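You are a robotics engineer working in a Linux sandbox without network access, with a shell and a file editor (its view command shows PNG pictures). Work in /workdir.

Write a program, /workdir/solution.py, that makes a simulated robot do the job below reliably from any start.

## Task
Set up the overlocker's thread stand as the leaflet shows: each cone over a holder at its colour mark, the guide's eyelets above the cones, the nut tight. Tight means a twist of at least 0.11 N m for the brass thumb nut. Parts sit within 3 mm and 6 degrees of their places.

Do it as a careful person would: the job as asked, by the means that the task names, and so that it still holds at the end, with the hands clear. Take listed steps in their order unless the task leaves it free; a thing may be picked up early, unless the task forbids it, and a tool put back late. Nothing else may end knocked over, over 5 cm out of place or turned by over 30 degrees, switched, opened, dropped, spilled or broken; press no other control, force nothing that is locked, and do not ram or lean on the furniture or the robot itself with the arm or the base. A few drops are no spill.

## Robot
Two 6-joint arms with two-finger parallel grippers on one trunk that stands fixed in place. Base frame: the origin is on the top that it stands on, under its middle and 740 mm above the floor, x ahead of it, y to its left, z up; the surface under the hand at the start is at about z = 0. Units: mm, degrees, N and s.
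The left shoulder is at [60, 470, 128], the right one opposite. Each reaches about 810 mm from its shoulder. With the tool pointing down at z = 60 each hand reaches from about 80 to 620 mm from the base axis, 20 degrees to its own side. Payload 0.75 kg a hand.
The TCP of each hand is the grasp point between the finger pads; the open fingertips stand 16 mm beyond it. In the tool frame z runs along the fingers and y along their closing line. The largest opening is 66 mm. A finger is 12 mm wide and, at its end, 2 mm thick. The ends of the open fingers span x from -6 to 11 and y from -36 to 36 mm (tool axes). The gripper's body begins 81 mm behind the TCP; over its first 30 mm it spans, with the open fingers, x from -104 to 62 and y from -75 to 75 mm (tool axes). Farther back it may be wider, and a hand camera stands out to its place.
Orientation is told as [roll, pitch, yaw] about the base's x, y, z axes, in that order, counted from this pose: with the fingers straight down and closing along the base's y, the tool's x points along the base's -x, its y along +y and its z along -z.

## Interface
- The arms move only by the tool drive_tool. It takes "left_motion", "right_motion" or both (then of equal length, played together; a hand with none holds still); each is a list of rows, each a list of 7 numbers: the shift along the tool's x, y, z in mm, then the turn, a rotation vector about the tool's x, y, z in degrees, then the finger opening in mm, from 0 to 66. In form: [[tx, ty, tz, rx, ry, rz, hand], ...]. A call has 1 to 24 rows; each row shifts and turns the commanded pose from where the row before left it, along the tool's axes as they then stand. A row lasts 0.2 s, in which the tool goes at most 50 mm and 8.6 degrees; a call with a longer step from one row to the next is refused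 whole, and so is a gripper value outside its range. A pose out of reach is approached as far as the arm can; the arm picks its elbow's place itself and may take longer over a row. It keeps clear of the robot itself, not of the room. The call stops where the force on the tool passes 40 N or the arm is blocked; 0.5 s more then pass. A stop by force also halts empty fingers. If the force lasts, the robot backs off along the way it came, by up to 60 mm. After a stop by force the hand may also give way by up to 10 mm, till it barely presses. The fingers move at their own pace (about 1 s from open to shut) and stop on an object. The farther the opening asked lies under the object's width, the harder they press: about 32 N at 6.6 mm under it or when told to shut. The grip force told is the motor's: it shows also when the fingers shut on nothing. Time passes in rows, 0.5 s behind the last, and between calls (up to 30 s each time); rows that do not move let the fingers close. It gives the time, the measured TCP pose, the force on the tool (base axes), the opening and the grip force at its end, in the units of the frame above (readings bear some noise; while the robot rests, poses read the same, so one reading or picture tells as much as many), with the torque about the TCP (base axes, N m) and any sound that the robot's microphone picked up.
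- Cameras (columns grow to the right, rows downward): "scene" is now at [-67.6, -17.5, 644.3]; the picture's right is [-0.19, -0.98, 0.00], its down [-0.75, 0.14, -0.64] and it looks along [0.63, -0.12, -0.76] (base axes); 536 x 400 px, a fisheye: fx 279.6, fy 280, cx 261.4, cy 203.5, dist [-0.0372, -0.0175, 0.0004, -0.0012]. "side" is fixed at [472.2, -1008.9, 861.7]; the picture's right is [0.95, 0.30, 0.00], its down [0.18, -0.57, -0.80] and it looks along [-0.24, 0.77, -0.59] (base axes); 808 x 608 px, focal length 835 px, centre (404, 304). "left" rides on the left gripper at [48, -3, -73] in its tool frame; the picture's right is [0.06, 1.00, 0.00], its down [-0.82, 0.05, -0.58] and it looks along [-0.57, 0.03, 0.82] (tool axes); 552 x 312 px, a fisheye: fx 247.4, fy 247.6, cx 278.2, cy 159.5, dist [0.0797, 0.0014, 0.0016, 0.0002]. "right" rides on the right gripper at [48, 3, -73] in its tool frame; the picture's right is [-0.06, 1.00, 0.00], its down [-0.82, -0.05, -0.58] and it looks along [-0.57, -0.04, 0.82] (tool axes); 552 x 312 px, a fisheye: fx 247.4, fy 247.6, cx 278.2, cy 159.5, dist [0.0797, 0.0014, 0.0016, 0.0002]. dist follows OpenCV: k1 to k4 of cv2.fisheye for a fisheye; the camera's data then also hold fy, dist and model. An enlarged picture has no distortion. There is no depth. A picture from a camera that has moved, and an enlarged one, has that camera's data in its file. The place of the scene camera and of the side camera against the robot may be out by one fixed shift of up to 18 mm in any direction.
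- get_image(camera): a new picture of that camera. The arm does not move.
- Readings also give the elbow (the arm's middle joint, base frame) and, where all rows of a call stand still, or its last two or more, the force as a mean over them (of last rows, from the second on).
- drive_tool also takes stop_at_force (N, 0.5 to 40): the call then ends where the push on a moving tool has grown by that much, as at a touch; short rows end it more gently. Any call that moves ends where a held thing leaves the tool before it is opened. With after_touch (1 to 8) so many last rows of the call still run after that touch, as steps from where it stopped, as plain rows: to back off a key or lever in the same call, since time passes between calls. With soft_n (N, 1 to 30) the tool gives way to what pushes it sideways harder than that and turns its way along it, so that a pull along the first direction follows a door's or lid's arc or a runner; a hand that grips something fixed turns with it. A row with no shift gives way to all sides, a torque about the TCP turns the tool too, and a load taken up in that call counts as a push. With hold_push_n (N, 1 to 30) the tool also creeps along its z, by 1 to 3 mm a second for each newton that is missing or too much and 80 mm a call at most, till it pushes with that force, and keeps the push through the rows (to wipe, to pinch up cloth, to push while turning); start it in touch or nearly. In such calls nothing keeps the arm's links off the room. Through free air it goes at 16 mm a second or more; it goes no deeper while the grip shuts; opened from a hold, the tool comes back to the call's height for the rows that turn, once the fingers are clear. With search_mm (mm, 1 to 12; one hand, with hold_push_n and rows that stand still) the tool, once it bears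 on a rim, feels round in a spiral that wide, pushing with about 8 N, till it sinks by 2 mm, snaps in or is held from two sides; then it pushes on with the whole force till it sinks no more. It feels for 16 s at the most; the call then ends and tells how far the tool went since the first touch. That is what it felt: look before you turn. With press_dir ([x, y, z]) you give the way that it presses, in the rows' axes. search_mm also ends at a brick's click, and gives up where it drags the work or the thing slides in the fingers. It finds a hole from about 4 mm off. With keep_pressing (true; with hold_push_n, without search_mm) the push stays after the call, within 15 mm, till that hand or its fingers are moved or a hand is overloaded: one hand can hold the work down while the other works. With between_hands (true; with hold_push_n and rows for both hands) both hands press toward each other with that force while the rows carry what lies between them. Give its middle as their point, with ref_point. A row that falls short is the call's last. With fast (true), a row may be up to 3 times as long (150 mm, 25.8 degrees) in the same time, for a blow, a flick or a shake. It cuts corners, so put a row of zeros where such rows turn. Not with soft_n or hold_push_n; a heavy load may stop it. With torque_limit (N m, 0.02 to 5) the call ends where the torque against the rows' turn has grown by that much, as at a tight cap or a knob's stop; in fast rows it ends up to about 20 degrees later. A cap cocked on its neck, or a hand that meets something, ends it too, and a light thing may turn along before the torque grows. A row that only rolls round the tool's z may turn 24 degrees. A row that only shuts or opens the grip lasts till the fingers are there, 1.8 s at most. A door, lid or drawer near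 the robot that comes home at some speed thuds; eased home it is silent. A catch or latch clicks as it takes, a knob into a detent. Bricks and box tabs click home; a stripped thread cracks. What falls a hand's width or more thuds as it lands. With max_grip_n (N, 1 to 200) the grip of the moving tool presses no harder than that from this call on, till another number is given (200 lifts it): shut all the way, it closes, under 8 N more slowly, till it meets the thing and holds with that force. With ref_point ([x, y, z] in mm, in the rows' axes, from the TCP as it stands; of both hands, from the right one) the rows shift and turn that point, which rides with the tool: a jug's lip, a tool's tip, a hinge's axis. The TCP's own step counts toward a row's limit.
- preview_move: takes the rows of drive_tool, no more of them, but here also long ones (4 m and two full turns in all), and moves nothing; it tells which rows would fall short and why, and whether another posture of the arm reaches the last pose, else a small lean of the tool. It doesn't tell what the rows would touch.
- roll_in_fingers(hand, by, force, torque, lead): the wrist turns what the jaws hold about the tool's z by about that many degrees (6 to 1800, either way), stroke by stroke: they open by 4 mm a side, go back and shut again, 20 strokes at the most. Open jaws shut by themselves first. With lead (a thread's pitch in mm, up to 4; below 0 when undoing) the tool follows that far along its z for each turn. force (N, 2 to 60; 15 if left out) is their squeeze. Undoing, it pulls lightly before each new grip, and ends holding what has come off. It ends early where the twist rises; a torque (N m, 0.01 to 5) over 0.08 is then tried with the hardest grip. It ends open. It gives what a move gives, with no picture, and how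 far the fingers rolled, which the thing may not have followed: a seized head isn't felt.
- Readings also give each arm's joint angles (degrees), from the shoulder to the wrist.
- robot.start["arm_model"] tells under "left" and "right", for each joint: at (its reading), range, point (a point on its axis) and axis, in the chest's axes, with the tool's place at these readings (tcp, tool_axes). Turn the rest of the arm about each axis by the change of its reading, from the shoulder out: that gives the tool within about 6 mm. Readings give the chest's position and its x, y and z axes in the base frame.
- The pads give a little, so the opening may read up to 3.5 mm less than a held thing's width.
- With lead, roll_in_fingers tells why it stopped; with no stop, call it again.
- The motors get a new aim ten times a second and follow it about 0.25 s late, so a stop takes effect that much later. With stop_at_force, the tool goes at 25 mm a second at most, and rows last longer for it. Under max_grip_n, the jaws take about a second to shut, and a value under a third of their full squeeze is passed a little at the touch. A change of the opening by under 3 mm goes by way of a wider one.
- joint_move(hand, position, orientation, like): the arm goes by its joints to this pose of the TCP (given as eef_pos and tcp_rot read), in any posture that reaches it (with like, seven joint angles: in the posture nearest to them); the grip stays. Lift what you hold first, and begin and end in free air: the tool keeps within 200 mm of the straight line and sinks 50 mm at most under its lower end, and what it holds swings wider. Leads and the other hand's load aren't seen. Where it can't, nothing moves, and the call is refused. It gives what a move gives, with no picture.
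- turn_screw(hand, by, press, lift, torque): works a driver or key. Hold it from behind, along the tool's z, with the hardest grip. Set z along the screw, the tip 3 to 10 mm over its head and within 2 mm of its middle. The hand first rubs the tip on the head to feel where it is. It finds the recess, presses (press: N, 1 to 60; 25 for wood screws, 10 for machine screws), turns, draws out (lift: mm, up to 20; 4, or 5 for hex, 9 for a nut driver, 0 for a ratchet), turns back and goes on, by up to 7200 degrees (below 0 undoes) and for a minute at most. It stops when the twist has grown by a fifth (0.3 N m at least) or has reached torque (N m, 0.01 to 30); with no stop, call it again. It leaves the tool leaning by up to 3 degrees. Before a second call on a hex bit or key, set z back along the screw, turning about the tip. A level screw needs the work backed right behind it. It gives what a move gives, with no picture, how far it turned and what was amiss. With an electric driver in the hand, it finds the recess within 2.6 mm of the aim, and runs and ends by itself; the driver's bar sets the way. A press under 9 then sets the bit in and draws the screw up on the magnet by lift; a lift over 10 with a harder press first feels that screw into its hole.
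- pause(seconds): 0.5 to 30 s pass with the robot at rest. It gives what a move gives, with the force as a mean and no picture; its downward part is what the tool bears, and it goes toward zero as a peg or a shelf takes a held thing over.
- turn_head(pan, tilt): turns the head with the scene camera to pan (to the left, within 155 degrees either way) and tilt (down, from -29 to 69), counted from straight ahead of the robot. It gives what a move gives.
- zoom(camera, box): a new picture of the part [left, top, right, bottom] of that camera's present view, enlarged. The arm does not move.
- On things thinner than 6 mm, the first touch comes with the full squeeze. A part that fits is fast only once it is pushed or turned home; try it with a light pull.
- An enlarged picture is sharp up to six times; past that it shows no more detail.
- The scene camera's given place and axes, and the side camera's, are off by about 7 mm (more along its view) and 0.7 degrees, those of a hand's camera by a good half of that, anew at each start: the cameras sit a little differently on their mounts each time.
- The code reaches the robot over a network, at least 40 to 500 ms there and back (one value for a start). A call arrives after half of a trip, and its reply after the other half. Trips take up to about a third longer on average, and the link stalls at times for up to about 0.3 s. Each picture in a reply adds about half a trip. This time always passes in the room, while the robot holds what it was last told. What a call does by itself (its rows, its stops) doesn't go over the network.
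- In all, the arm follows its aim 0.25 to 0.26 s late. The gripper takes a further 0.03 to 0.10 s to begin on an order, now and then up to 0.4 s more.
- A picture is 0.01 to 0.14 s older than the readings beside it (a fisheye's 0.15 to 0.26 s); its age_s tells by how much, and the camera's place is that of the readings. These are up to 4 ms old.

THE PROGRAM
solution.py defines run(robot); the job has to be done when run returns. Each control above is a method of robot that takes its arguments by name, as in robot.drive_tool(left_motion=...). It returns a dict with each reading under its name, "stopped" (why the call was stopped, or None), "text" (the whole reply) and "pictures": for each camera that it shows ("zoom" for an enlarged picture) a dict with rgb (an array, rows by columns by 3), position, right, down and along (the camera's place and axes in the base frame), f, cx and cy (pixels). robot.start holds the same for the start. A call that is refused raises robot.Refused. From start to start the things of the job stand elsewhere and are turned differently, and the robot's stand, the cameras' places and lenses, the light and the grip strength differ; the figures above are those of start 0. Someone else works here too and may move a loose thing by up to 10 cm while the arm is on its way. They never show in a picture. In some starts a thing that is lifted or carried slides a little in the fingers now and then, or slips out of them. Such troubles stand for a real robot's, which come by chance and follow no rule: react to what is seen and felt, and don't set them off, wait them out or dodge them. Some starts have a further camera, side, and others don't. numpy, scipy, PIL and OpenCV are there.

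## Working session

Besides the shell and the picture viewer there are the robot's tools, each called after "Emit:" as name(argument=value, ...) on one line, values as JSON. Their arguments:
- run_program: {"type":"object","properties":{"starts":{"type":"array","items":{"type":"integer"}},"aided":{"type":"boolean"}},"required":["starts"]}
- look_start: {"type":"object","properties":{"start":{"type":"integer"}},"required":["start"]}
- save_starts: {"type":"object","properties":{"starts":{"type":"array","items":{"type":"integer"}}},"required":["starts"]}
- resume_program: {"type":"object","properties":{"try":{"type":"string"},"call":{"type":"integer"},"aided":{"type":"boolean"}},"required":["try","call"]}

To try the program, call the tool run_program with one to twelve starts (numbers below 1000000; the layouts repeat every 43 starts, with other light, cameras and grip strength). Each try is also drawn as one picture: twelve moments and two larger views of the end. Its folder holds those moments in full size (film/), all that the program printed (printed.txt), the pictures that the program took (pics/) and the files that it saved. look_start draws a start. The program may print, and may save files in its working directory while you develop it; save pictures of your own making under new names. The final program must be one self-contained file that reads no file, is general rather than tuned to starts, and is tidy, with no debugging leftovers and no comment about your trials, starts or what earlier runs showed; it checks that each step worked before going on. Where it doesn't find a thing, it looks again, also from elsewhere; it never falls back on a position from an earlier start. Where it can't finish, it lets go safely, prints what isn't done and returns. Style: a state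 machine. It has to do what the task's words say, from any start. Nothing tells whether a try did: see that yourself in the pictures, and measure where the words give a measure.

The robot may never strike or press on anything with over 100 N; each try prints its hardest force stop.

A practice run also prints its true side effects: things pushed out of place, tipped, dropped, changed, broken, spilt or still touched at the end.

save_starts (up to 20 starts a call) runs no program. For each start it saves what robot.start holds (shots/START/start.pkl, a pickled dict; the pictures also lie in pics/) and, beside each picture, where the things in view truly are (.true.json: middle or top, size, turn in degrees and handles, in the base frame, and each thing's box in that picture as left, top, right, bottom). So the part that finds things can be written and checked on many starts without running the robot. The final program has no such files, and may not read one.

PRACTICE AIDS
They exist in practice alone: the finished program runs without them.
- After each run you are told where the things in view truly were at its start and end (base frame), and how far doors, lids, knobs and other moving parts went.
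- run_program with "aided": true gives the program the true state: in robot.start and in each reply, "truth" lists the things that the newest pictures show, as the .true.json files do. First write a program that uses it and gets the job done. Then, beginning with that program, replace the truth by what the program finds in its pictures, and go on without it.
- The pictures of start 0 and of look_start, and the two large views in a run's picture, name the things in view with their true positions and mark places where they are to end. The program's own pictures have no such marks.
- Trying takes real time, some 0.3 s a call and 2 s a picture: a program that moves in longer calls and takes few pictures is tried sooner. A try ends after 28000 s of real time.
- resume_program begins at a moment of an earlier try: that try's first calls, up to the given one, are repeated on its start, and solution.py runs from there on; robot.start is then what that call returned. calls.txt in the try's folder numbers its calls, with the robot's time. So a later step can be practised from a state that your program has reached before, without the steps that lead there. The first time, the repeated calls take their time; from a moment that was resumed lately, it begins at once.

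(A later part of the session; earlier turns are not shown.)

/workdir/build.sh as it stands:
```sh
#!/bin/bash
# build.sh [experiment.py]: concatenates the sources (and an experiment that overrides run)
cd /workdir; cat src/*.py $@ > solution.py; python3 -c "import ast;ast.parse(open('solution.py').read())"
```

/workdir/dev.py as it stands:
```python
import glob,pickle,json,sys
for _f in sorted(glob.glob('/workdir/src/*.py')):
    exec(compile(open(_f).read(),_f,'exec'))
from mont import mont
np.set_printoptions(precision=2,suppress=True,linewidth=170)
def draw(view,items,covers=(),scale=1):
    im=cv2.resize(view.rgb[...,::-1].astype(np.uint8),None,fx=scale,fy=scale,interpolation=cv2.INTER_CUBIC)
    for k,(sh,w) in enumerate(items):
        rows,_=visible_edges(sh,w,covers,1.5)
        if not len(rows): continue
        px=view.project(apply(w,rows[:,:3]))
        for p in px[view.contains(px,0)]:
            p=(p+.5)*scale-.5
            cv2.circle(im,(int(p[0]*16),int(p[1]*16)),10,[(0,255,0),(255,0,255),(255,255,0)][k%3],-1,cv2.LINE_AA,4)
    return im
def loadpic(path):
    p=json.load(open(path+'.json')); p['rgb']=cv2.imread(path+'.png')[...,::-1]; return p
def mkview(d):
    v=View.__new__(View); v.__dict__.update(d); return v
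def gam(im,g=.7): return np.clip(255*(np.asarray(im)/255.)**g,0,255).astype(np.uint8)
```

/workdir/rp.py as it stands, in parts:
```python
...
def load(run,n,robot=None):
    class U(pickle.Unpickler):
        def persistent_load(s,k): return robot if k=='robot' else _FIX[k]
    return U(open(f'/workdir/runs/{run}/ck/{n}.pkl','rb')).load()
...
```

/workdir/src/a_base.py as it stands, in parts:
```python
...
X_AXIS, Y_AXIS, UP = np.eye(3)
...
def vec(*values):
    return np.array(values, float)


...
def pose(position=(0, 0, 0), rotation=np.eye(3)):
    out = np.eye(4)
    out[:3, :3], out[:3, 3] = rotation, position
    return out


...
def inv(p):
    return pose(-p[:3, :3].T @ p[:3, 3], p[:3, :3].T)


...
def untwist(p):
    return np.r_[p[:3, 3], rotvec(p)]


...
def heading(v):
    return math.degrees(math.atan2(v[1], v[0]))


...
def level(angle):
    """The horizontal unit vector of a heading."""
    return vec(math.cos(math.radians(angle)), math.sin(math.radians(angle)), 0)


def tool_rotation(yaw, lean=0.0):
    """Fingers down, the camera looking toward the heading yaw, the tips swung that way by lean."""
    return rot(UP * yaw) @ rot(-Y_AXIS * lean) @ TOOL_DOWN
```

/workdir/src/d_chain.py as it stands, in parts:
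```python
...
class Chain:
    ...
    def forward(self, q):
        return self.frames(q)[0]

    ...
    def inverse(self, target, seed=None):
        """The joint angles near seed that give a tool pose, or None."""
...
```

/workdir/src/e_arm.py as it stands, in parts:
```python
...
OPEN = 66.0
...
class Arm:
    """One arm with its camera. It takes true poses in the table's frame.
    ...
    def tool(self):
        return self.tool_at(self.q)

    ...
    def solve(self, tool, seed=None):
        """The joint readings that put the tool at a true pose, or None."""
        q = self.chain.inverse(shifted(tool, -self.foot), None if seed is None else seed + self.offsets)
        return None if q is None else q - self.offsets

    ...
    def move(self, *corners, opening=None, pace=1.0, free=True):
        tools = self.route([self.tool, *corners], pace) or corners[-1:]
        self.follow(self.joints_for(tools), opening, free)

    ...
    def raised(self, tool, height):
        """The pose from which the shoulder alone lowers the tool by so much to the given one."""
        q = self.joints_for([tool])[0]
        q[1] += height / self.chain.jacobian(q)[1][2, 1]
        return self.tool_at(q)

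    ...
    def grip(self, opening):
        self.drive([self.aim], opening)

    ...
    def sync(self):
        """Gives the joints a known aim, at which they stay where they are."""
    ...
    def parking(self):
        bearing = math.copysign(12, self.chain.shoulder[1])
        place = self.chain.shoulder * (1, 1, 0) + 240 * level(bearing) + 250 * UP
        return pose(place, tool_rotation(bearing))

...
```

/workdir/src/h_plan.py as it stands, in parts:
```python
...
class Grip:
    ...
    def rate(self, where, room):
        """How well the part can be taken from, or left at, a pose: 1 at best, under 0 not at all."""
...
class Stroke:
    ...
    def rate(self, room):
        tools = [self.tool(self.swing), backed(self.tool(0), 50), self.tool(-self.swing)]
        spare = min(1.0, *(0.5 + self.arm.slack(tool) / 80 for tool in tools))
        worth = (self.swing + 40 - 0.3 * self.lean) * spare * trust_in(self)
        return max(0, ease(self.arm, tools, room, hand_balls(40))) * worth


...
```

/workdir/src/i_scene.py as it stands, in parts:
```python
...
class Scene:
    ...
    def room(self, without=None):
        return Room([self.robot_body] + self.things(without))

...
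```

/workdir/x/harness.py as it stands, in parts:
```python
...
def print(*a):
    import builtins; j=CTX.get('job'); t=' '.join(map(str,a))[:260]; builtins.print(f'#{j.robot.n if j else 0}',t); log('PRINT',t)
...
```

Emit:
run_program(starts=[4,6])

```text
start 4: the program ran to its end; ended at 1052 s after 828 calls; force stops 0; side effects: none; picture: runs/027_start4/film.png
truly, at the start (base frame, mm): white cone holder middle [144.0, 35.0, 20.0], turned 17.0 degrees; white cone holder middle [248.0, 172.0, 20.0], turned 102.0 degrees; white cone holder middle [317.0, 218.0, 20.0], turned -84.0 degrees; white cone holder middle [176.0, 261.0, 20.0], turned 51.0 degrees; yellow thread cone middle [401.0, -502.0, 55.0], turned 100.0 degrees; teal thread cone middle [83.0, -279.0, 55.0], turned -15.0 degrees; black thread cone middle [188.0, -397.0, 55.0], turned -64.0 degrees; red thread cone middle [257.0, -313.0, 55.0], turned 92.0 degrees; silver lower mast middle [440.0, 235.0, 59.0], turned -90.0 degrees; black upper mast middle [440.0, 165.0, 53.0], turned -90.0 degrees; grey thread guide middle [456.0, -125.0, 7.0], turned -106.0 degrees; brass thumb nut middle [414.0, 100.0, 6.0], turned -70.0 degrees; leaflet middle [663.0, -90.0, 133.0], turned -89.0 degrees
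truly, at the end (base frame, mm): white cone holder middle [295.0, -217.0, 36.0], turned 47.0 degrees; white cone holder middle [296.0, -139.0, 36.0], turned 95.0 degrees; white cone holder middle [296.0, -61.0, 36.0], turned -105.0 degrees; white cone holder middle [295.0, 17.0, 36.0], turned 50.0 degrees; yellow thread cone middle [295.0, 16.0, 71.0], turned 171.0 degrees; teal thread cone middle [74.0, -300.0, 24.0], turned -25.0 degrees; black thread cone middle [295.0, -140.0, 71.0], turned -43.0 degrees; red thread cone middle [294.0, -217.0, 71.0], turned -104.0 degrees; silver lower mast middle [440.0, 235.0, 59.0], turned -90.0 degrees; black upper mast middle [440.0, 165.0, 53.0], turned -90.0 degrees; grey thread guide middle [456.0, -125.0, 7.0], turned -106.0 degrees; brass thumb nut middle [173.0, -60.0, 6.0], turned -149.0 degrees
#69 carry: the holder is not in the fingers
#231 carry: the nut is not in the fingers
#325 carry: the teal cone is not in the fingers
#397 carry: the red cone is not in the fingers
#476 choose: no teal cone is within reach
#509 choose: no teal cone is within reach
#612 choose: no teal cone is within reach
#621 choose: no teal cone is within reach
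#630 choose: no teal cone is within reach
#639 choose: no teal cone is within reach
#648 choose: no teal cone is within reach
#657 choose: no teal cone is within reach
#666 choose: no teal cone is within reach
#675 choose: no teal cone is within reach
#684 choose: no teal cone is within reach
#693 choose: no teal cone is within reach
#702 choose: no teal cone is within reach
#711 choose: no teal cone is within reach
#720 choose: no teal cone is within reach
#729 choose: no teal cone is within reach
#738 choose: no teal cone is within reach
#747 choose: no teal cone is within reach
#756 choose: no teal cone is within reach
#765 choose: no teal cone is within reach
#774 choose: no teal cone is within reach
#783 choose: no teal cone is within reach
#792 choose: no teal cone is within reach
#801 choose: no teal cone is within reach
#810 choose: no teal cone is within reach
#819 choose: no teal cone is within reach
#828 choose: no teal cone is within reach
#828 Not done: a teal cone is not in place; a lower mast is not in place; a upper mast is not in place; a guide is not in place; a nut is not in place; the nut is not tight
#828 end t1048 calls 828 seated 7 troubles {'carry': 4, 'choose': 27}

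start 6: the program ran to its end; ended at 4622 s after 3405 calls; force stops 0; side effects: none; picture: runs/027_start6/film.png
truly, at the start (base frame, mm): white cone holder middle [110.0, 209.0, 20.0], turned -65.0 degrees; white cone holder middle [0.0, 239.0, 20.0], turned 159.0 degrees; white cone holder middle [216.0, 203.0, 20.0], turned -127.0 degrees; white cone holder middle [146.0, 316.0, 20.0], turned 58.0 degrees; yellow thread cone middle [427.0, -424.0, 55.0], turned -1.0 degrees; teal thread cone middle [84.0, -236.0, 55.0], turned 97.0 degrees; black thread cone middle [193.0, -458.0, 55.0], turned -98.0 degrees; red thread cone middle [202.0, -297.0, 55.0], turned -25.0 degrees; silver lower mast middle [340.0, 285.0, 59.0], turned -90.0 degrees; black upper mast middle [340.0, 215.0, 53.0], turned -90.0 degrees; grey thread guide middle [343.0, -92.0, 7.0], turned -86.0 degrees; brass thumb nut middle [346.0, 136.0, 6.0], turned -57.0 degrees; leaflet middle [528.0, 48.0, 133.0], turned -96.0 degrees
truly, at the end (base frame, mm): white cone holder middle [196.0, -89.0, 36.0], turned -113.0 degrees; white cone holder middle [195.0, -12.0, 36.0], turned -170.0 degrees; white cone holder middle [195.0, -167.0, 36.0], turned -132.0 degrees; white cone holder middle [195.0, 67.0, 36.0], turned 47.0 degrees; yellow thread cone middle [194.0, 67.0, 71.0], turned 70.0 degrees; teal thread cone middle [194.0, -12.0, 71.0], turned 89.0 degrees; black thread cone middle [151.0, -79.0, 85.0], turned -92.0 degrees; red thread cone middle [194.0, -168.0, 71.0], turned -7.0 degrees; silver lower mast middle [340.0, 285.0, 59.0], turned -90.0 degrees; black upper mast middle [340.0, 215.0, 53.0], turned -90.0 degrees; grey thread guide middle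 [343.0, -92.0, 7.0], turned -86.0 degrees; brass thumb nut middle [346.0, 136.0, 6.0], turned -57.0 degrees
#209 fetch: the yellow cone is not where it was
#273 align: the teal cone does not sit well in the fingers
#492 insert: stopped in row 5 (right hand): the held thing left the tool; the commanded pose is now the measured one
#505 check: the black cone is not where it was put
#525 fetch: the black cone is not where it was
#548 fetch: the black cone is not where it was
#683 carry: the red cone is not in the fingers
#744 choose: no black cone is within reach
#869 choose: no black cone is within reach
#1051 fetch: the black cone is not where it was
#1122 fetch: the black cone is not where it was
#1250 choose: no black cone is within reach
#1374 choose: no black cone is within reach
#1559 fetch: the black cone is not where it was
#1583 fetch: the black cone is not where it was
#1711 choose: no black cone is within reach
#1836 choose: no black cone is within reach
#2018 fetch: the black cone is not where it was
#2041 fetch: the black cone is not where it was
#2112 fetch: the black cone is not where it was
#2245 fetch: the black cone is not where it was
#2431 fetch: the black cone is not where it was
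#2449 choose: no black cone is within reach
#2574 choose: no black cone is within reach
#2699 choose: no black cone is within reach
#2875 choose: no black cone is within reach
#2895 fetch: the black cone is not where it was
#3023 choose: no black cone is within reach
#3151 choose: no black cone is within reach
#3333 fetch: the black cone is not where it was
#3404 fetch: the black cone is not where it was
#3405 Not done: a black cone is not in place; a lower mast is not in place; a upper mast is not in place; a guide is not in place; a nut is not in place; the nut is not tight
#3405 end t4622 calls 3405 seated 7 troubles {'fetch': 15, 'align': 1, 'insert': 1, 'check': 1, 'carry': 1, 'choose': 12}
```

```bash
cd /workdir; awk '/^#(4[2-9][0-9]|50[0-9]) /{p=1} /^#52[0-9] /{exit} p' runs/027_start6/log.txt | cut -c1-170; echo ======; awk '/^#(2[0-9][0-9]) /{p=1} /^#3[0-9][0-9] /{exit} p' runs/027_start6/log.txt | grep -v "move#\|lower \|creep"| cut -c1-170
```

```text
#492 t949 r1113 recover
   move#498 r 1 [111. -79. 236.] err [ 5.5  2.2 -1.4] slack 127 g 15.8
   move#499 r 1 [ 98. -78. 257.] err [  4.6   4.9 -10.4] slack 111 g 65.9
#499 t959 r1120 check
   find#501 scblack 0.49 n178 [-5.67  0.41  0.2   0.27 -0.35  0.03]
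   move#502 r 3 [ 295. -520.  250.] err [ 3.3 -0.9 -5.1] slack 198 g 65.9
   HEAD#505 black cone 0.21 n80 [-12.94   7.56  -0.     0.09  -0.   -40.12]
PRINT check: the black cone is not where it was put
#505 t968 r1129 recover
#507 t971 r1130 survey
#509 t973 r1133 take_stock
   scene finds#515 cblack []
   scene finds#520 cblack_lying0 [(0.69, 69.0, -638.0, 0.0, -93)]
======
#203 t373 r462 take_stock
#204 t373 r464 choose
#204 t373 r464 fetch cyellow right lean 10 turn 45 from [ 421. -432.    0.] to [186.  59.  16.] 
   find#207 scyellow 0.43 n205 [ 0.98  2.04  0.42  0.04 -0.2  -0.  ]
   find#209 scyellow 0.31 n152 [19.95  9.91 -0.31  0.12 -0.04 -0.  ]
PRINT fetch: the yellow cone is not where it was
#209 t383 r473 recover
#213 t390 r478 survey
#216 t394 r483 take_stock
   scene finds#218 cyellow [(0.99, 508.0, -434.0, 0.0, -35)]
#218 t394 r488 choose
#218 t394 r488 fetch cyellow right lean 10 turn 39 from [ 508. -434.    0.] to [186.  59.  16.] 
   find#221 scyellow 0.99 n324 [-0.94 -0.1  -0.22  0.08 -0.06  0.9 ]
#227 t414 r503 carry
#229 t424 r519 align
   find#231 scyellow 0.91 n274 [ 0.79  0.47  0.26  0.19 -0.36  0.52]
   stand False [0. 0. 0. 0. 0. 0.]
#233 t429 r528 insert
#243 t446 r549 release
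#247 t453 r555 check
   find#249 scyellow 0.99 n286 [-1.05  0.64 -0.62  0.11 -0.14  2.65]
   HEAD#253 yellow cone 0.99 n297 [-0.67  0.04 -0.24 -0.07 -0.29 39.08]
#253 t462 r566 take_stock
#254 t462 r568 choose
#254 t462 r568 fetch cteal right lean 0 turn 146 from [  77. -245.    0.] to [187. -19.  16.] 
   find#257 scteal 0.99 n317 [-0.81 -0.16 -0.32  0.11  0.07 -0.86]
#265 t485 r586 carry
DROP teal cone [  77. -243.   25.]
#269 t497 r600 align
   find#271 scteal 0.48 n141 [ 0.31 -3.2  -5.27 -1.74 -1.21  0.52]
   find#273 scteal 0.56 n163 [ -0.79   0.6  -30.86   1.77   2.36  -1.3 ]
PRINT align: the teal cone does not sit well in the fingers
#273 t501 r607 recover
#276 t505 r611 set_aside
#276 t505 r611 carry
#277 t510 r618 align
   find#279 scteal 0.51 n152 [ 4.02 -4.98 -5.3  -3.21 -3.92 -0.08]
   find#281 scteal 0.93 n253 [  3.26  -1.61 -25.45  -0.86  -1.57   0.43]
#281 t514 r626 carry
#282 t516 r628 align
   find#284 scteal 0.97 n265 [-0.01 -0.06  0.71 -0.01  0.18 -1.12]
   stand True [-0.54 -0.07 -0.31 -0.01  0.03 -0.02]
#286 t521 r636 set_down
#288 t526 r641 release
#292 t533 r647 check
   find#294 scteal 0.97 n316 [ 0.73 -0.43 -0.34  0.16  0.29 -2.31]
   HEAD#298 teal cone 1.00 n346 [ 0.7  -0.4  -0.1   0.13 -0.2  -0.09]
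#298 t542 r658 take_stock
#299 t542 r660 choose
#299 t542 r661 fetch cteal right lean 0 turn 146 from [  70. -102.    0.] to [187. -19.  16.] 
   find#302 scteal 0.99 n319 [-0.14  0.11 -0.77  0.17  0.14  1.54]
```

View /workdir/runs/027_start6/film.png

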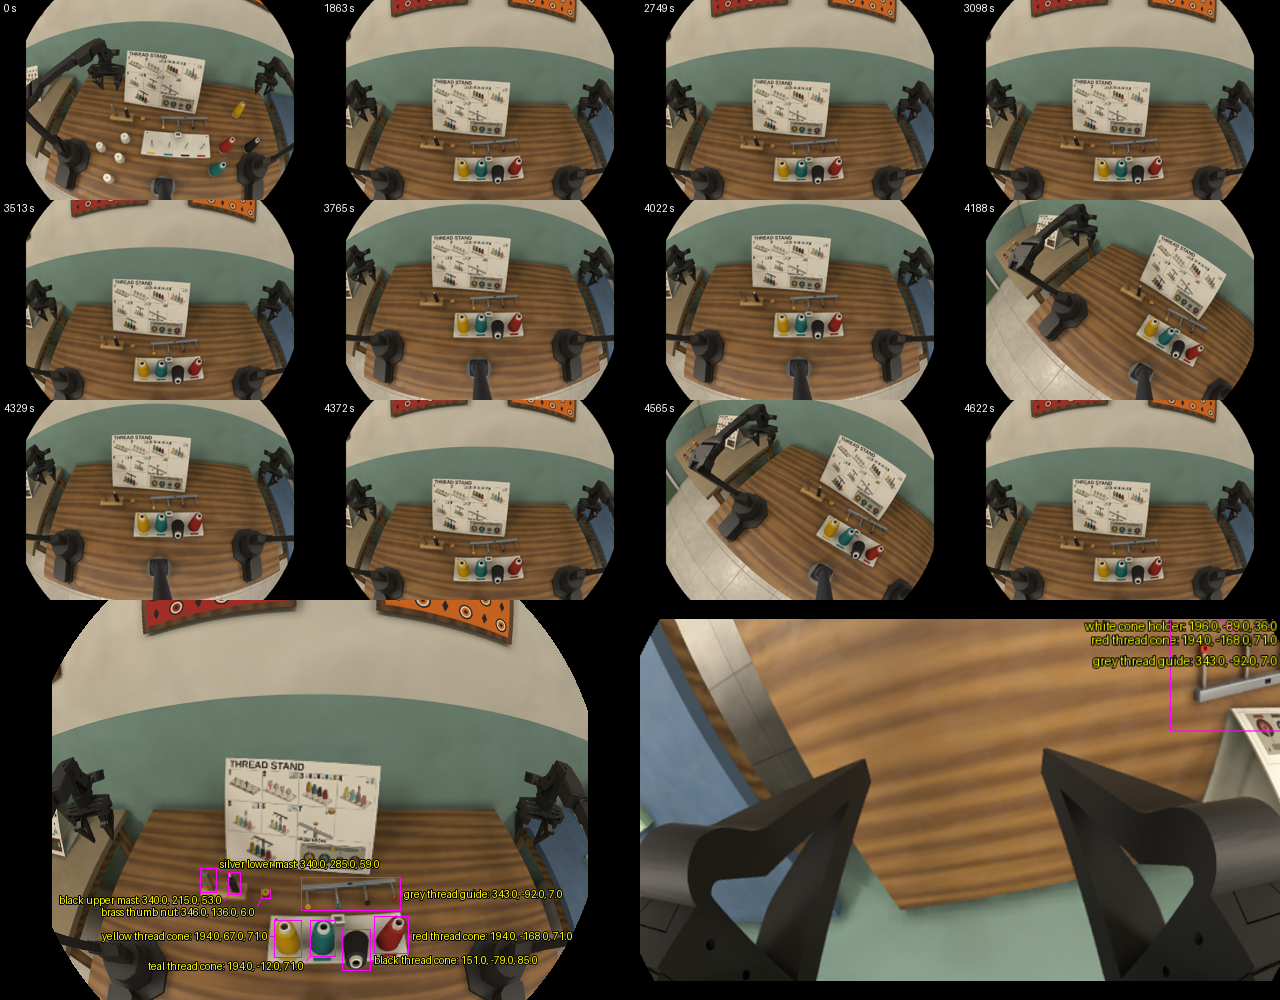

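```bash
cd /workdir; awk '/^#(3[3-9][0-9]) /{p=1} /^#49[0-9] /{exit} p' runs/027_start6/log.txt | cut -c1-150
```

```text
#330 t601 r722 take_stock
#331 t601 r724 choose
#331 t601 r724 fetch cblack right lean 0 turn 111 from [ 187. -467.    0.] to [187. -97.  16.] 
   move#332 r 3 [ 188. -464.  150.] err [-0.4  0.9  0.5] slack 343 g 65.9
   find#334 scblack 0.97 n312 [-2.04  0.37 -0.11  0.12  0.16 -0.8 ]
   move#335 r 2 [ 189. -462.  102.] err [0.2 0.8 2. ] slack 386 g 65.9
   creep False calls 12 [ 2.46  1.01 10.25] -> [2.   0.41 9.06]
   lower 9.1 [ 189.2 -462.2  103.2] F [-0.4  0.8 -0.3] g 65.9
   move#350 r 1 [ 189. -462.  135.] err [-0.3 -0.6 17.5] slack 358 g 41.8
#350 t634 r749 carry
   move#352 r 3 [188. -93. 193.] err [-10.4  -0.5  15. ] slack 126 g 41.8
#352 t643 r760 align
   find#354 scblack 0.94 n283 [-0.18 -0.07 -0.39  0.12  0.19 -0.81]
   stand True [-0.26  0.05 -0.16 -0.06  0.02  0.05]
#356 t647 r769 insert
   move#357 r 1 [188. -93. 193.] err [-4.6  1.5  9.5] slack 122 g 41.8
   move#358 r 1 [187. -94. 186.] err [-2.5  1.7  1.8] slack 131 g 41.8
   creep False calls 12 [5.41 0.46 9.12] -> [-0.24  1.9  40.96]
   lower 49.0 [  3.1    1.08  88.26  15.39 -49.75  13.33] F [-0.9  1.8  3.7] g 41.4
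   stir 2.5 [  5.38   2.3   87.38  15.14 -49.75  13.32] F [-0.1 -6.5  0.5]
   stir 4 [  0.72   3.77  85.93  15.74 -49.32  13.88] F [-0.7  5.5  1.5]
   lower -4.0 [ -3.22  10.11 104.61  19.21 -49.75  14.15] F [-1.4 12.5 -4.7] g 41.4
   move#378 r 1 [189. -95. 186.] err [-5.7  3.1 23.4] slack 131 g 41.4
   creep False calls 12 [ 1.42  9.58 30.67] -> [-5.96 -1.14 90.97]
   lower 99.0 [ -4.59   0.04  80.69   9.86 -41.67  19.77] F [-0.2 -6.9  0.3] g 41.4
   stir 2.5 [ -0.62   0.79  80.03   9.39 -41.96  19.44] F [ 0.4 -1.6  0.2]
   stir 4 [ -5.18  -0.51  79.5    9.73 -41.88  20.07] F [ 0.4 -2.2 -0.4]
   lower -4.0 [ -6.79   2.07  97.45  12.22 -43.54  20.82] F [-1.2  8.4 -5.9] g 41.4
   move#399 r 1 [189. -93. 186.] err [-6.9  4.7 23. ] slack 128 g 41.4
   creep False calls 12 [-0.03 10.54 30.21] -> [-4.28 -0.21 77.35]
   lower 85.3 [ -0.77   1.61  78.85   7.57 -40.33  21.26] F [-0.6  0.6  4.3] g 41.4
   stir 2.5 [  3.06  -0.02  77.74   6.76 -40.79  21.06] F [ 1.8 -8.3 -0.6]
   stir 4 [ -1.06   0.55  77.03   7.27 -40.63  21.63] F [ 0.9 -7.1 -1.6]
   lower -4.0 [ -5.25   4.14  93.4   10.15 -41.98  22.27] F [ 0.4  8.3 -6.2] g 41.4
   move#419 r 1 [188. -92. 186.] err [-5.9  3.4 18.6] slack 129 g 40.3
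   creep False calls 12 [ 0.68  8.31 25.74] -> [-4.1   2.37 78.79]
   lower 86.8 [ -4.23   3.15  78.33  10.16 -40.48  20.18] F [ 0.4 -2.8  1. ] g 40.3
   stir 2.5 [ -1.24   1.93  77.41   9.52 -40.87  19.92] F [ 1.  -7.1  0.8]
   stir 4 [ -4.48   2.37  76.17   9.77 -40.7   20.45] F [-1.6  2.   1.3]
   lower -4.0 [ -7.09   7.81  89.68  12.35 -42.43  21.29] F [ 1.9  1.  -8.7] g 40.3
   move#439 r 1 [186. -93. 186.] err [-6.9  1.3 14.8] slack 133 g 40.3
   creep False calls 12 [-0.15  5.74 22.01] -> [-4.55  4.45 81.64]
   lower 89.6 [ -7.29   2.38  78.91  12.53 -43.42  19.21] F [ 1.4 -8.8  0.1] g 40.3
   stir 2.5 [ -4.71   3.06  78.23  12.12 -43.61  19.17] F [ 0.9 -3.5  1.7]
   stir 4 [ -8.72   3.74  76.6   12.6  -43.3   19.49] F [ 0.7 -5.6 -0.7]
   lower -4.0 [-11.55   8.18  88.93  15.14 -45.    19.92] F [-0.2  9.  -5.4] g 40.3
   move#459 r 1 [186. -94. 186.] err [-6.6  2.8 13.1] slack 134 g 40.3
   creep False calls 12 [ 0.19  6.81 20.29] -> [-4.82  3.93 70.66]
   lower 78.7 [ -5.62  -0.57  76.72  13.25 -42.52  15.89] F [-0.9 -2.1  2.7] g 40.3
   stir 2.5 [ -2.61   0.01  77.05  12.85 -42.9   15.67] F [  2.8 -10.2  -0.8]
   stir 4 [ -7.59  -0.51  74.81  13.28 -42.51  15.98] F [ 0.5 -6.7 -0.3]
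   lower -4.0 [-10.46   5.19  85.65  16.   -43.9   16.22] F [-1.  10.2 -5.4] g 40.3
   move#479 r 1 [187. -95. 186.] err [-5.5  3.  10.6] slack 134 g 40.3
   creep False calls 12 [ 1.    6.59 17.76] -> [-3.72  5.04 71.22]
   !! 492 drive_tool stopped in row 5 (right hand): the held thing left the tool; the commanded pose is now the measured one []
PRINT insert: stopped in row 5 (right hand): the held thing left the tool; the commanded pose is now the measured one
```

```bash
cd /workdir; ls runs/027_start6 | head; sed -n 330,352p runs/027_start6/calls.txt; cat > t40.py <<'EOF'
from rp import *
for n in (331,352):
    job,st=load('027_start6',n); a=job.arms[1]
    print(n,st,a.q,a.aim,'\n',a.learnt_lag,a.chain.limits.T); print(a.reply['text'][:900])
job,st=load('027_start6',331); a=job.arms[1]; t=job.grip.tool(job.part.pose)
print(a.solve(t),a.solve(a.raised(t,8)) if 0 else '', job.grip.rate(job.part.pose,job.scene.room(job.part)))
EOF
python3 t40.py
```

```text
calls.txt
ck
film
film.png
log.txt
pics
printed.txt
solution.py
views.pkl
330 602.0 s zoom
331 602.8 s zoom
332 607.8 s drive_tool
333 608.2 s zoom
334 609.8 s pause
335 612.7 s drive_tool
336 613.8 s drive_tool
337 615.1 s drive_tool
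338 616.4 s drive_tool
339 617.7 s drive_tool
340 619.0 s drive_tool
341 620.3 s drive_tool
342 621.6 s drive_tool
343 622.9 s drive_tool
344 624.2 s drive_tool
345 625.5 s drive_tool
346 626.8 s drive_tool
347 628.1 s drive_tool
348 630.2 s drive_tool
349 632.2 s drive_tool
350 634.3 s drive_tool
351 641.7 s drive_tool
352 643.0 s drive_tool
331 fetch [ -9.34 -20.49 106.7   -0.77  95.22   5.34] [ -9.59 -21.77 107.06  -0.68  95.19   5.26] 
 [[-0.13  0.13 -0.31  0.13 -0.01  0.05]
 [-0.01  0.05  0.2  -0.1   0.14 -0.  ]] [[-175. -104.    2. -175. -105. -175.]
 [ 175.   70.  178.  175.  126.  175.]]
time: 599.6
left_eef_pos: [300.0, 526.5, 252.8]
left_tcp_rot: [-1.3, -1.1, 14.8]
left_ft_force: [0.1, -0.4, -0.2]
left_torque: [-0.02, -0.01, 0.01]
left_opening: 65.9
left_finger_force: 0.1
left_joint angles: [-14.2, -21.8, 0.0, 107.3, 1.3, 93.5, 0.6]
left_elbow: [6.0, 455.8, 428.9]
right_eef_pos: [301.6, -512.5, 250.1]
right_tcp_rot: [-0.9, 1.3, -14.8]
right_ft_force: [12.0, -1.7, 5.4]
right_torque: [-0.13, -0.43, 0.0]
right_opening: 65.9
right_finger_force: 0.1
right_joint angles: [-9.3, -20.5, 0.0, 106.7, -0.8, 95.3, 5.3]
right_elbow: [11.1, -462.0, 430.0]
right joints allow a turn about the tool's z of: [170.0, -180.0]
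chest position: [0.1, 0.0, 128.0]
chest axes: [[1.0, 0.0, 0.0], [0.0, 1.0, 0.0], [0.0, 0.0, 1.0]]
head pan, tilt: [-0.1, 56.0]
352 align [75.25  6.19 86.77 -7.96 84.47  6.83] [71.36  8.24 86.94 -3.07 83.55  3.38] 
 [[ 0.46 -1.2  -0.45  0.01 -0.01  0.35]
 [ 0.75  0.17  0.2  -0.22  0.57  0.17]] [[-175. -104.    2. -175. -105. -175.]
 [ 175.   70.  178.  175.  126.  175.]]
time: 643.0
left_eef_pos: [300.0, 526.5, 252.9]
left_tcp_rot: [-1.3, -1.1, 14.8]
left_ft_force: [-0.2, 0.3, -0.4]
left_torque: [0.03, 0.0, 0.02]
left_opening: 65.9
left_finger_force: 0.0
left_joint angles: [-14.2, -21.8, 0.0, 107.3, 1.3, 93.5, 0.6]
left_elbow: [6.0, 455.8, 428.9]
right_eef_pos: [188.7, -89.9, 206.8]
right_tcp_rot: [-7.6, -3.5, 69.2]
right_ft_force: [-0.5, 3.8, 6.1]
right_torque: [-0.45, -0.02, -0.07]
right_opening: 41.8
right_finger_force: 28.9
right_joint angles: [75.3, 6.2, 0.0, 86.8, -8.0, 84.4, 6.9]
right_elbow: [82.9, -382.1, 419.9]
right joints allow a turn about the tool's z of: [160.0, -180.0]
chest position: [0.1, 0.0, 128.0]
chest axes: [[1.0, 0.0, 0.0], [0.0, 1.0, 0.0], [0.0, 0.0, 1.0]]
head pan, tilt: [-0.1, 56.0]
[  5.69 -38.51 149.55  -0.8   70.11 -43.25]  0.8061769225724337
```

```bash
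cd /workdir; awk '/^#(6[0-9]) /{p=1} /^#62[0-9] /{exit} p' runs/027_start4/log.txt | grep -v "move#\|lower \|creep True\|stand True\|take_stock\|release\|insert\|align$" | cut -c1-170 | head -150
```

```text
#66 t98 r133 carry
DROP holder [211. -25.  40.]
PRINT carry: the holder is not in the fingers
#69 t104 r141 recover
#76 t112 r149 survey
   scene finds#82 HOLDER [(0.99, 211.0, -27.0, 0.0, -7)]
   scene finds#87 HOLDER_lying0 [(0.61, 572.0, 7.0, 0.0, 96)]
#87 t120 r178 choose
#87 t120 r179 fetch HOLDER right lean 0 turn 9 from [211. -27.   0.] to [ 291. -210.   16.] 
   find#91 sHOLDER 0.99 n189 [-0.25  2.43  1.42  0.08  0.28  0.18]
#98 t148 r199 carry
   find#101 sHOLDER 0.97 n171 [ 0.02 -0.1  -0.3   0.13  0.2  -0.01]
#115 t176 r238 check
   find#117 sHOLDER 0.91 n132 [ 0.7   0.3   0.03  0.13  0.06 -0.52]
   HEAD#121 holder 0.98 n125 [ 0.57  0.16 -0.02  0.01  0.02 39.76]
#122 t183 r250 choose
#122 t183 r250 fetch HOLDER right lean 30 turn 45 from [243. 179.   0.] to [ 291. -132.   16.] 
   find#126 sHOLDER 0.99 n186 [ 0.66  0.86  2.26  0.12 -0.09 -0.02]
#132 t204 r266 carry
   find#135 sHOLDER 0.97 n162 [-0.12 -0.72 -0.42  0.77 -1.49 -0.05]
#147 t231 r302 check
   find#149 sHOLDER 0.95 n119 [ 0.25  0.59  0.08  0.02  0.08 -0.31]
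   HEAD#153 holder 0.98 n131 [ 0.86  0.36 -0.02  0.02  0.04 25.49]
#154 t238 r313 choose
#154 t238 r313 fetch HOLDER left lean 10 turn -74 from [312. 225.   0.] to [291. -54.  16.] 
   find#157 sHOLDER 0.99 n189 [ 0.05  0.38  0.17  0.02  0.08 -0.84]
#163 t255 r330 carry
   find#166 sHOLDER 0.92 n161 [ 0.07 -0.29  0.22 -0.05  0.07 -0.  ]
#179 t282 r372 check
   find#181 sHOLDER 0.91 n120 [ 0.73  0.02  0.45  0.07  0.06 -0.01]
   HEAD#186 holder 0.99 n132 [ 0.84 -0.01  0.01 -0.02  0.02  7.5 ]
#187 t292 r386 choose
#187 t292 r386 fetch HOLDER left lean 0 turn -108 from [172. 268.   0.] to [290.  24.  16.] 
   find#190 sHOLDER 0.99 n189 [-0.2   0.48 -0.73  0.03  0.03  0.9 ]
#196 t309 r401 carry
   find#199 sHOLDER 0.96 n159 [ 0.12  0.1  -1.8   0.43 -0.21  0.  ]
#211 t335 r433 check
   find#213 sHOLDER 0.95 n133 [ 0.36 -1.18 -0.95 -0.02  0.04 -0.48]
   HEAD#218 holder 0.98 n130 [ 0.32 -0.03 -0.02  0.02  0.01 45.25]
#219 t344 r446 choose
#219 t344 r446 fetch NUT left lean 0 turn -88 from [410. 108.   0.] to [170. -50.   0.] RELAY
   find#222 sNUT 0.82 n148 [ 1.02 -1.07 -1.01  0.04  0.13  0.  ]
#228 t361 r461 carry
DROP nut [349.  51.  60.]
PRINT carry: the nut is not in the fingers
#231 t367 r468 recover
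#238 t375 r475 survey
   scene finds#243 NUT [(0.86, 349.0, 51.0, 16.0, 7)]
   scene finds#248 NUT_lying0 [(0.73, 374.0, -492.0, 0.0, 87)]
#248 t382 r498 choose
#248 t382 r498 fetch NUT left lean 0 turn -13 from [349.  51.  16.] to [170. -50.   0.] RELAY
   find#252 sNUT 0.71 n132 [-0.47 -0.39  1.51 -0.   -0.23 -0.  ]
#258 t406 r516 carry
   find#262 sNUT 0.91 n106 [ 0.73 -0.1  -2.1   0.35  0.27  0.  ]
#264 t416 r533 set_down
#270 t426 r545 check
   find#272 sNUT 0.77 n138 [ 1.79 -2.3   0.69  0.14  0.18 -0.01]
   HEAD#277 nut 0.95 n171 [-0.17 -0.3   0.01 -0.01 -0.01 -0.  ]
#278 t436 r559 choose
#278 t436 r559 fetch cyellow right lean 10 turn 43 from [ 398. -495.    0.] to [290.  24.  16.] 
   find#281 scyellow 0.99 n322 [-2.03 -4.21 -2.05 -0.35 -0.05 -1.02]
#287 t451 r572 carry
   find#291 scyellow 0.91 n257 [ 0.3  -0.11 -6.28 -0.27  0.13  0.63]
#306 t483 r611 check
   find#308 scyellow 0.99 n287 [ 0.98 -1.19  0.75  0.3  -0.18 -4.62]
   HEAD#312 yellow cone 0.99 n294 [ 0.68 -1.27 -0.12  0.01 -0.16 22.29]
#313 t491 r622 choose
#313 t491 r622 fetch cteal right lean 0 turn 148 from [  79. -272.    0.] to [291. -54.  16.] 
   find#316 scteal 0.99 n316 [-4.26 -0.05  1.69  0.16  0.42 -0.84]
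#322 t508 r635 carry
DROP teal cone [  78. -272.   25.]
PRINT carry: the teal cone is not in the fingers
#325 t513 r639 recover
#332 t521 r647 survey
   scene finds#339 cteal []
   scene finds#343 cteal_lying0 [(0.6, 75.0, -328.0, 0.0, -93)]
#343 t527 r673 choose
#343 t527 r673 fetch cblack right lean 0 turn 89 from [ 185. -390.    0.] to [ 291. -132.   16.] 
   find#346 scblack 1.00 n316 [-1.   -1.99  0.33 -0.06 -0.07  0.89]
#353 t550 r691 carry
   find#356 scblack 0.92 n271 [ 0.07  0.28 -0.03 -0.13  0.03  1.06]
#378 t587 r738 check
   find#380 scblack 1.00 n285 [ 0.52 -0.23  0.16  0.18  0.17  2.47]
   HEAD#384 black cone 0.99 n295 [  0.69  -1.16  -0.17   0.02  -0.14 -33.87]
#385 t594 r751 choose
#385 t594 r751 fetch cred right lean 0 turn 84 from [ 253. -307.    0.] to [ 291. -210.   16.] 
   find#388 scred 0.99 n313 [-1.37 -0.42 -0.16  0.1   0.06 -1.  ]
#394 t610 r767 carry
DROP red cone [ 266. -283.   52.]
PRINT carry: the red cone is not in the fingers
#397 t615 r772 recover
#404 t623 r780 survey
   scene finds#411 cred []
   scene finds#412 cred_lying0 [(0.99, 298.0, -359.0, 0.0, -64)]
#412 t627 r796 choose
#412 t627 r796 fetch cred_lying0 right lean -20 turn 0 from [ 298. -359.    0.] to [ 270. -350.    0.] RELAY
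   find#415 scred_lying0 1.00 n121 [-0.03 -3.07 -2.36  0.    0.4  -0.01]
#421 t647 r812 carry
   find#425 scred 0.97 n102 [-0.23 -0.2  -1.35 -0.28  0.28  0.01]
   stand False [0. 0. 0. 0. 0. 0.]
#427 t660 r832 set_down
#433 t670 r843 check
   find#435 scred 0.99 n115 [ 1.04  0.6  -1.68 -0.1   0.3   2.13]
   HEAD#440 red cone 1.00 n338 [ 1.36 -2.45 -0.06 -0.07  0.02 -0.  ]
#441 t679 r858 choose
#441 t679 r859 fetch cred right lean 0 turn -45 from [ 272. -348.    0.] to [ 291. -210.   16.] 
   find#444 scred 0.99 n314 [-0.52  1.42 -0.2   0.01 -0.01 -1.12]
#450 t695 r875 carry
   find#453 scred 0.89 n263 [ 0.2  -0.14 -0.66  0.06 -0.1  -0.79]
#469 t724 r913 check
   find#471 scred 0.95 n274 [ 0.71  0.52 -0.27  0.   -0.16  0.3 ]
   HEAD#475 red cone 1.00 n295 [-0.42  0.05 -0.14 -0.15 -0.06 93.17]
#476 t730 r923 choose
PRINT choose: no teal cone is within reach
#476 t730 r923 recover
#478 t734 r926 survey
   scene finds#484 cteal []
   scene finds#489 cteal_lying0 []
#489 t735 r951 choose
#489 t735 r951 search
   scene finds#494 cteal []
   scene finds#499 cteal_lying0 []
   scene finds#504 cteal []
   scene finds#509 cteal_lying0 [(0.71, 74.0, -332.0, 0.0, -90)]
#509 t755 r1001 choose
PRINT choose: no teal cone is within reach
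#509 t755 r1001 recover
#511 t764 r1003 survey
   scene finds#517 cteal []
   scene finds#521 cteal_lying0 [(0.6, 73.0, -327.0, 0.0, -96)]
#521 t766 r1026 choose
#521 t766 r1026 search
   scene finds#526 cteal []
   scene finds#531 cteal_lying0 []
   scene finds#537 cteal []
   scene finds#542 cteal_lying0 [(0.69, 71.0, -332.0, 0.0, -95)]
   scene finds#547 cteal []
   scene finds#551 cteal_lying0 []
   scene finds#556 cteal []
   scene finds#561 cteal_lying0 [(0.67, 77.0, -333.0, 0.0, -94)]
   left finds#564 cteal []
   left finds#565 cteal_lying0 [(0.64, 412.0, -70.0, 0.0, -17)]
   left finds#568 cteal []
   left finds#569 cteal_lying0 []
   left finds#573 cteal []
   left finds#574 cteal_lying0 []
   left finds#577 cteal []
   left finds#579 cteal_lying0 []
   right finds#583 cteal []
   right finds#584 cteal_lying0 []
```

```bash
cd /workdir; cat > x/self1.py <<'EOF'


def run(robot):
    import builtins
    P=builtins.print
    a=Arm(robot,'right'); a.sync(); a.move(a.parking(),opening=OPEN)
    def tool(r,z,askew,lean,b=0): return pose(a.chain.shoulder*(1,1,0)+r*level(b)+z*UP,tool_rotation(b+askew,lean))
    def prev(t):
        row=[*untwist(inv(a.chain.forward(a.aim))@t).tolist(),66.0]
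        return robot.preview_move(right_motion=[row])
    r=prev(tool(128,94,43,0)); P({k:v for k,v in r.items() if k!='pictures'})
    r=prev(tool(228,94,43,0)); P(r['text'])
    r=prev(tool(90,94,0,0)); P(r['text'])
    a.move(tool(128,150,43,0))
    for z in (130,115,100,85,70):
        a.move(tool(128,z,43,0),free=False); P(z,a.q.round(1),a.aim.round(1),a.tool[:3,3].round(1),{k:v for k,v in a.reply.items() if k not in('pictures','text') and not k.startswith(('left','right','chest'))},[l for l in a.reply['text'].split('\n') if not l.startswith(('left_','right_','chest','head','time'))])
    a.move(tool(228,200,0,0),free=False); P(a.q.round(1),a.aim.round(1))
EOF
./build.sh x/self1.py
```

```text
(no output)
```

Emit:
run_program(starts=[0])

```text
start 0: the program ran to its end; ended at 19 s after 12 calls; force stops 0; side effects: none; picture: runs/028_start0/film.png
truly, at the start (base frame, mm): white cone holder middle [166.0, 143.0, 20.0], turned 92.0 degrees; white cone holder middle [210.0, 284.0, 20.0], turned -92.0 degrees; white cone holder middle [354.0, 215.0, 20.0], turned -85.0 degrees; white cone holder middle [317.0, 311.0, 20.0], turned 98.0 degrees; yellow thread cone middle [282.0, -354.0, 55.0], turned 110.0 degrees; teal thread cone middle [144.0, -153.0, 55.0], turned 39.0 degrees; black thread cone middle [141.0, -313.0, 55.0], turned -139.0 degrees; red thread cone middle [386.0, -236.0, 55.0], turned -101.0 degrees; silver lower mast middle [440.0, 335.0, 59.0], turned -90.0 degrees; black upper mast middle [440.0, 265.0, 53.0], turned -90.0 degrees; grey thread guide middle [468.0, -51.0, 7.0], turned -95.0 degrees; brass thumb nut middle [391.0, 53.0, 6.0], turned -176.0 degrees; leaflet middle [640.0, -93.0, 133.0],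 turned -91.0 degrees
truly, at the end (base frame, mm): white cone holder middle [166.0, 143.0, 20.0], turned 92.0 degrees; white cone holder middle [210.0, 284.0, 20.0], turned -92.0 degrees; white cone holder middle [354.0, 215.0, 20.0], turned -85.0 degrees; white cone holder middle [317.0, 311.0, 20.0], turned 98.0 degrees; yellow thread cone middle [282.0, -354.0, 55.0], turned 110.0 degrees; teal thread cone middle [144.0, -153.0, 55.0], turned 39.0 degrees; black thread cone middle [141.0, -313.0, 55.0], turned -139.0 degrees; red thread cone middle [386.0, -236.0, 55.0], turned -101.0 degrees; silver lower mast middle [440.0, 335.0, 59.0], turned -90.0 degrees; black upper mast middle [440.0, 265.0, 53.0], turned -90.0 degrees; grey thread guide middle [468.0, -51.0, 7.0], turned -95.0 degrees; brass thumb nut middle [391.0, 53.0, 6.0], turned -176.0 degrees
: None, 'text': "right hand would fall short: row 1 (row 1: the arm would meet the robot's body; short by 11.0 mm and 3.0 degrees; no clear posture reaches the last pose from here; it does with the tool turned by [11.0, 10.0, 0.0] degrees about the base axes)", 'right hand would fall short': "row 1 (row 1: the arm would meet the robot's body; short by 11.0 mm and 3.0 degrees; no clear posture reaches the last pose from here; it does with the tool turned by [11.0, 10.0, 0.0] degrees about the base axes)"}
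every row is in reach
right hand would fall short: row 1 (row 1: the arm would meet the robot's body; short by 15.0 mm and 1.0 degrees; no clear posture reaches the last pose from here)
130 [-1.000e-01 -4.460e+01  1.448e+02 -0.000e+00  7.980e+01 -4.330e+01] [ 2.000e-01 -4.390e+01  1.449e+02 -1.000e-01  7.940e+01 -4.290e+01] [ 187.1 -470.1  130.7] {'stopped': None, 'time': 10.6, 'head pan, tilt': [-10.7, 49.9]} ["right joints allow a turn about the tool's z of: [210.0, -130.0]"]
115 [-0.000e+00 -4.370e+01  1.473e+02 -1.000e-01  7.650e+01 -4.330e+01] [ 2.000e-01 -4.310e+01  1.475e+02 -1.000e-01  7.600e+01 -4.290e+01] [ 187.2 -470.2  115.8] {'stopped': None, 'time': 12.1, 'head pan, tilt': [-10.7, 49.9]} ["right joints allow a turn about the tool's z of: [210.0, -130.0]"]
100 [ 3.000e-01 -4.300e+01  1.495e+02 -1.000e-01  7.340e+01 -4.300e+01] [ 2.00e-01 -4.20e+01  1.50e+02  1.00e-01  7.24e+01 -4.29e+01] [ 187.  -469.6  103.2] {'stopped': None, 'time': 13.6, 'head pan, tilt': [-10.7, 49.9]} ["right joints allow a turn about the tool's z of: [50.0, 0.0]"]
85 [  0.2 -42.9 149.5  -0.   73.4 -43.1] [-2.000e-01 -4.050e+01  1.523e+02  1.000e-01  6.850e+01 -4.310e+01] [ 186.8 -469.5  102.9] {'stopped': None, 'time': 14.7, 'head pan, tilt': [-10.7, 49.9]} ["right hand out of reach, approached as far as the arm can: row 2 (row 2: the arm would meet the robot's body; short by 9.0 mm and 0.0 degrees)", "right joints allow a turn about the tool's z of: [50.0, 0.0]"]
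70 [ -0.2 -42.9 149.3  -0.   73.7 -43.5] [-2.000e-01 -3.870e+01  1.546e+02  1.000e-01  6.440e+01 -4.290e+01] [ 186.8 -470.4  103.7] {'stopped': None, 'time': 16.1, 'head pan, tilt': [-10.7, 49.9]} ["right hand out of reach, approached as far as the arm can: row 3 (row 3: the arm would meet the robot's body; short by 11.0 mm and 0.0 degrees)", "right joints allow a turn about the tool's z of: [50.0, 0.0]"]
[  0.8 -25.  113.2  -0.2  91.7   0.4] [ 2.000e-01 -2.440e+01  1.186e+02  0.000e+00  8.530e+01  1.000e-01]
```

```bash
cd /workdir; cat > x/self2.py <<'EOF'


def run(robot):
    import pickle,time
    a=Arm(robot,'right'); a.sync(); a.move(a.parking(),opening=OPEN); rng=np.random.default_rng(int(robot.start['right_eef_pos'][0]*10)); out=[]; t0=time.time()
    while len(out)<900 and time.time()-t0<200:
        if len(out)%3==2:
            p=vec(rng.uniform(-40,170),rng.uniform(-220,120),rng.uniform(10,280)); b=heading(p-a.chain.shoulder)
        else:
            b=rng.uniform(-40,120); p=a.chain.shoulder*(1,1,0)+rng.uniform(90,260)*level(b)+rng.uniform(8,220)*UP
        t=pose(p,tool_rotation(b+rng.uniform(-120,120),rng.choice([0,0,rng.uniform(-45,50)])))
        q=a.chain.inverse(t)
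        if q is None or (q<a.chain.limits[:,0]+3).any() or (q>a.chain.limits[:,1]-3).any(): continue
        via=[a.chain.forward(a.aim),pose(a.chain.shoulder*(1,1,0)+280*level(b)+250*UP,tool_rotation(b)),pose(a.chain.shoulder*(1,1,0)+280*level(b)+(p[2]+60)*UP,t[:3,:3]),t]
        if len(out)%3==2: via[1:3]=[pose((260,p[1],250),tool_rotation(b)),pose((260,p[1],p[2]),t[:3,:3])]
        rows=[[*untwist(inv(u)@v).tolist(),66.0] for u,v in zip(via,via[1:])]
        try: out.append((t,q,robot.preview_move(right_motion=rows)['text']))
        except robot.Refused as e: print(e)
    pickle.dump(out,open('self.pkl','wb')); print(len(out),time.time()-t0)
EOF
./build.sh x/self2.py
```

```text
(no output)
```

Emit:
run_program(starts=[0,1])

```text
start 0: the program ran to its end; ended at 139 s after 707 calls; force stops 0; side effects: none; picture: runs/029_start0/film.png
truly, at the start (base frame, mm): white cone holder middle [166.0, 143.0, 20.0], turned 92.0 degrees; white cone holder middle [210.0, 284.0, 20.0], turned -92.0 degrees; white cone holder middle [354.0, 215.0, 20.0], turned -85.0 degrees; white cone holder middle [317.0, 311.0, 20.0], turned 98.0 degrees; yellow thread cone middle [282.0, -354.0, 55.0], turned 110.0 degrees; teal thread cone middle [144.0, -153.0, 55.0], turned 39.0 degrees; black thread cone middle [141.0, -313.0, 55.0], turned -139.0 degrees; red thread cone middle [386.0, -236.0, 55.0], turned -101.0 degrees; silver lower mast middle [440.0, 335.0, 59.0], turned -90.0 degrees; black upper mast middle [440.0, 265.0, 53.0], turned -90.0 degrees; grey thread guide middle [468.0, -51.0, 7.0], turned -95.0 degrees; brass thumb nut middle [391.0, 53.0, 6.0], turned -176.0 degrees; leaflet middle [640.0, -93.0, 133.0], turned -91.0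 degrees
truly, at the end (base frame, mm): white cone holder middle [166.0, 143.0, 20.0], turned 92.0 degrees; white cone holder middle [210.0, 284.0, 20.0], turned -92.0 degrees; white cone holder middle [354.0, 215.0, 20.0], turned -85.0 degrees; white cone holder middle [317.0, 311.0, 20.0], turned 98.0 degrees; yellow thread cone middle [282.0, -354.0, 55.0], turned 110.0 degrees; teal thread cone middle [144.0, -153.0, 55.0], turned 39.0 degrees; black thread cone middle [141.0, -313.0, 55.0], turned -139.0 degrees; red thread cone middle [386.0, -236.0, 55.0], turned -101.0 degrees; silver lower mast middle [440.0, 335.0, 59.0], turned -90.0 degrees; black upper mast middle [440.0, 265.0, 53.0], turned -90.0 degrees; grey thread guide middle [468.0, -51.0, 7.0], turned -95.0 degrees; brass thumb nut middle [391.0, 53.0, 6.0], turned -176.0 degrees
705 200.120285987854

start 1: the program ran to its end; ended at 206 s after 527 calls; force stops 0; side effects: none; picture: runs/029_start1/film.png
truly, at the start (base frame, mm): white cone holder middle [99.0, 261.0, 20.0], turned 93.0 degrees; white cone holder middle [198.0, 223.0, 20.0], turned -167.0 degrees; white cone holder middle [320.0, 272.0, 20.0], turned -85.0 degrees; white cone holder middle [240.0, 372.0, 20.0], turned -118.0 degrees; yellow thread cone middle [454.0, -283.0, 55.0], turned 62.0 degrees; teal thread cone middle [167.0, -191.0, 55.0], turned 147.0 degrees; black thread cone middle [369.0, -370.0, 55.0], turned -81.0 degrees; red thread cone middle [264.0, -243.0, 55.0], turned -79.0 degrees; silver lower mast middle [440.0, 335.0, 59.0], turned -90.0 degrees; black upper mast middle [440.0, 265.0, 53.0], turned -90.0 degrees; grey thread guide middle [452.0, -13.0, 7.0],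 turned -95.0 degrees; brass thumb nut middle [432.0, 188.0, 6.0], turned 20.0 degrees
truly, at the end (base frame, mm): white cone holder middle [99.0, 261.0, 20.0], turned 93.0 degrees; white cone holder middle [198.0, 223.0, 20.0], turned -167.0 degrees; white cone holder middle [320.0, 272.0, 20.0], turned -85.0 degrees; white cone holder middle [240.0, 372.0, 20.0], turned -118.0 degrees; yellow thread cone middle [454.0, -283.0, 55.0], turned 62.0 degrees; teal thread cone middle [167.0, -191.0, 55.0], turned 147.0 degrees; black thread cone middle [369.0, -370.0, 55.0], turned -81.0 degrees; red thread cone middle [264.0, -243.0, 55.0], turned -79.0 degrees; silver lower mast middle [440.0, 335.0, 59.0], turned -90.0 degrees; black upper mast middle [440.0, 265.0, 53.0], turned -90.0 degrees; grey thread guide middle [452.0, -13.0, 7.0], turned -95.0 degrees; brass thumb nut middle [432.0, 188.0, 6.0], turned 20.0 degrees
525 200.2637550830841
```

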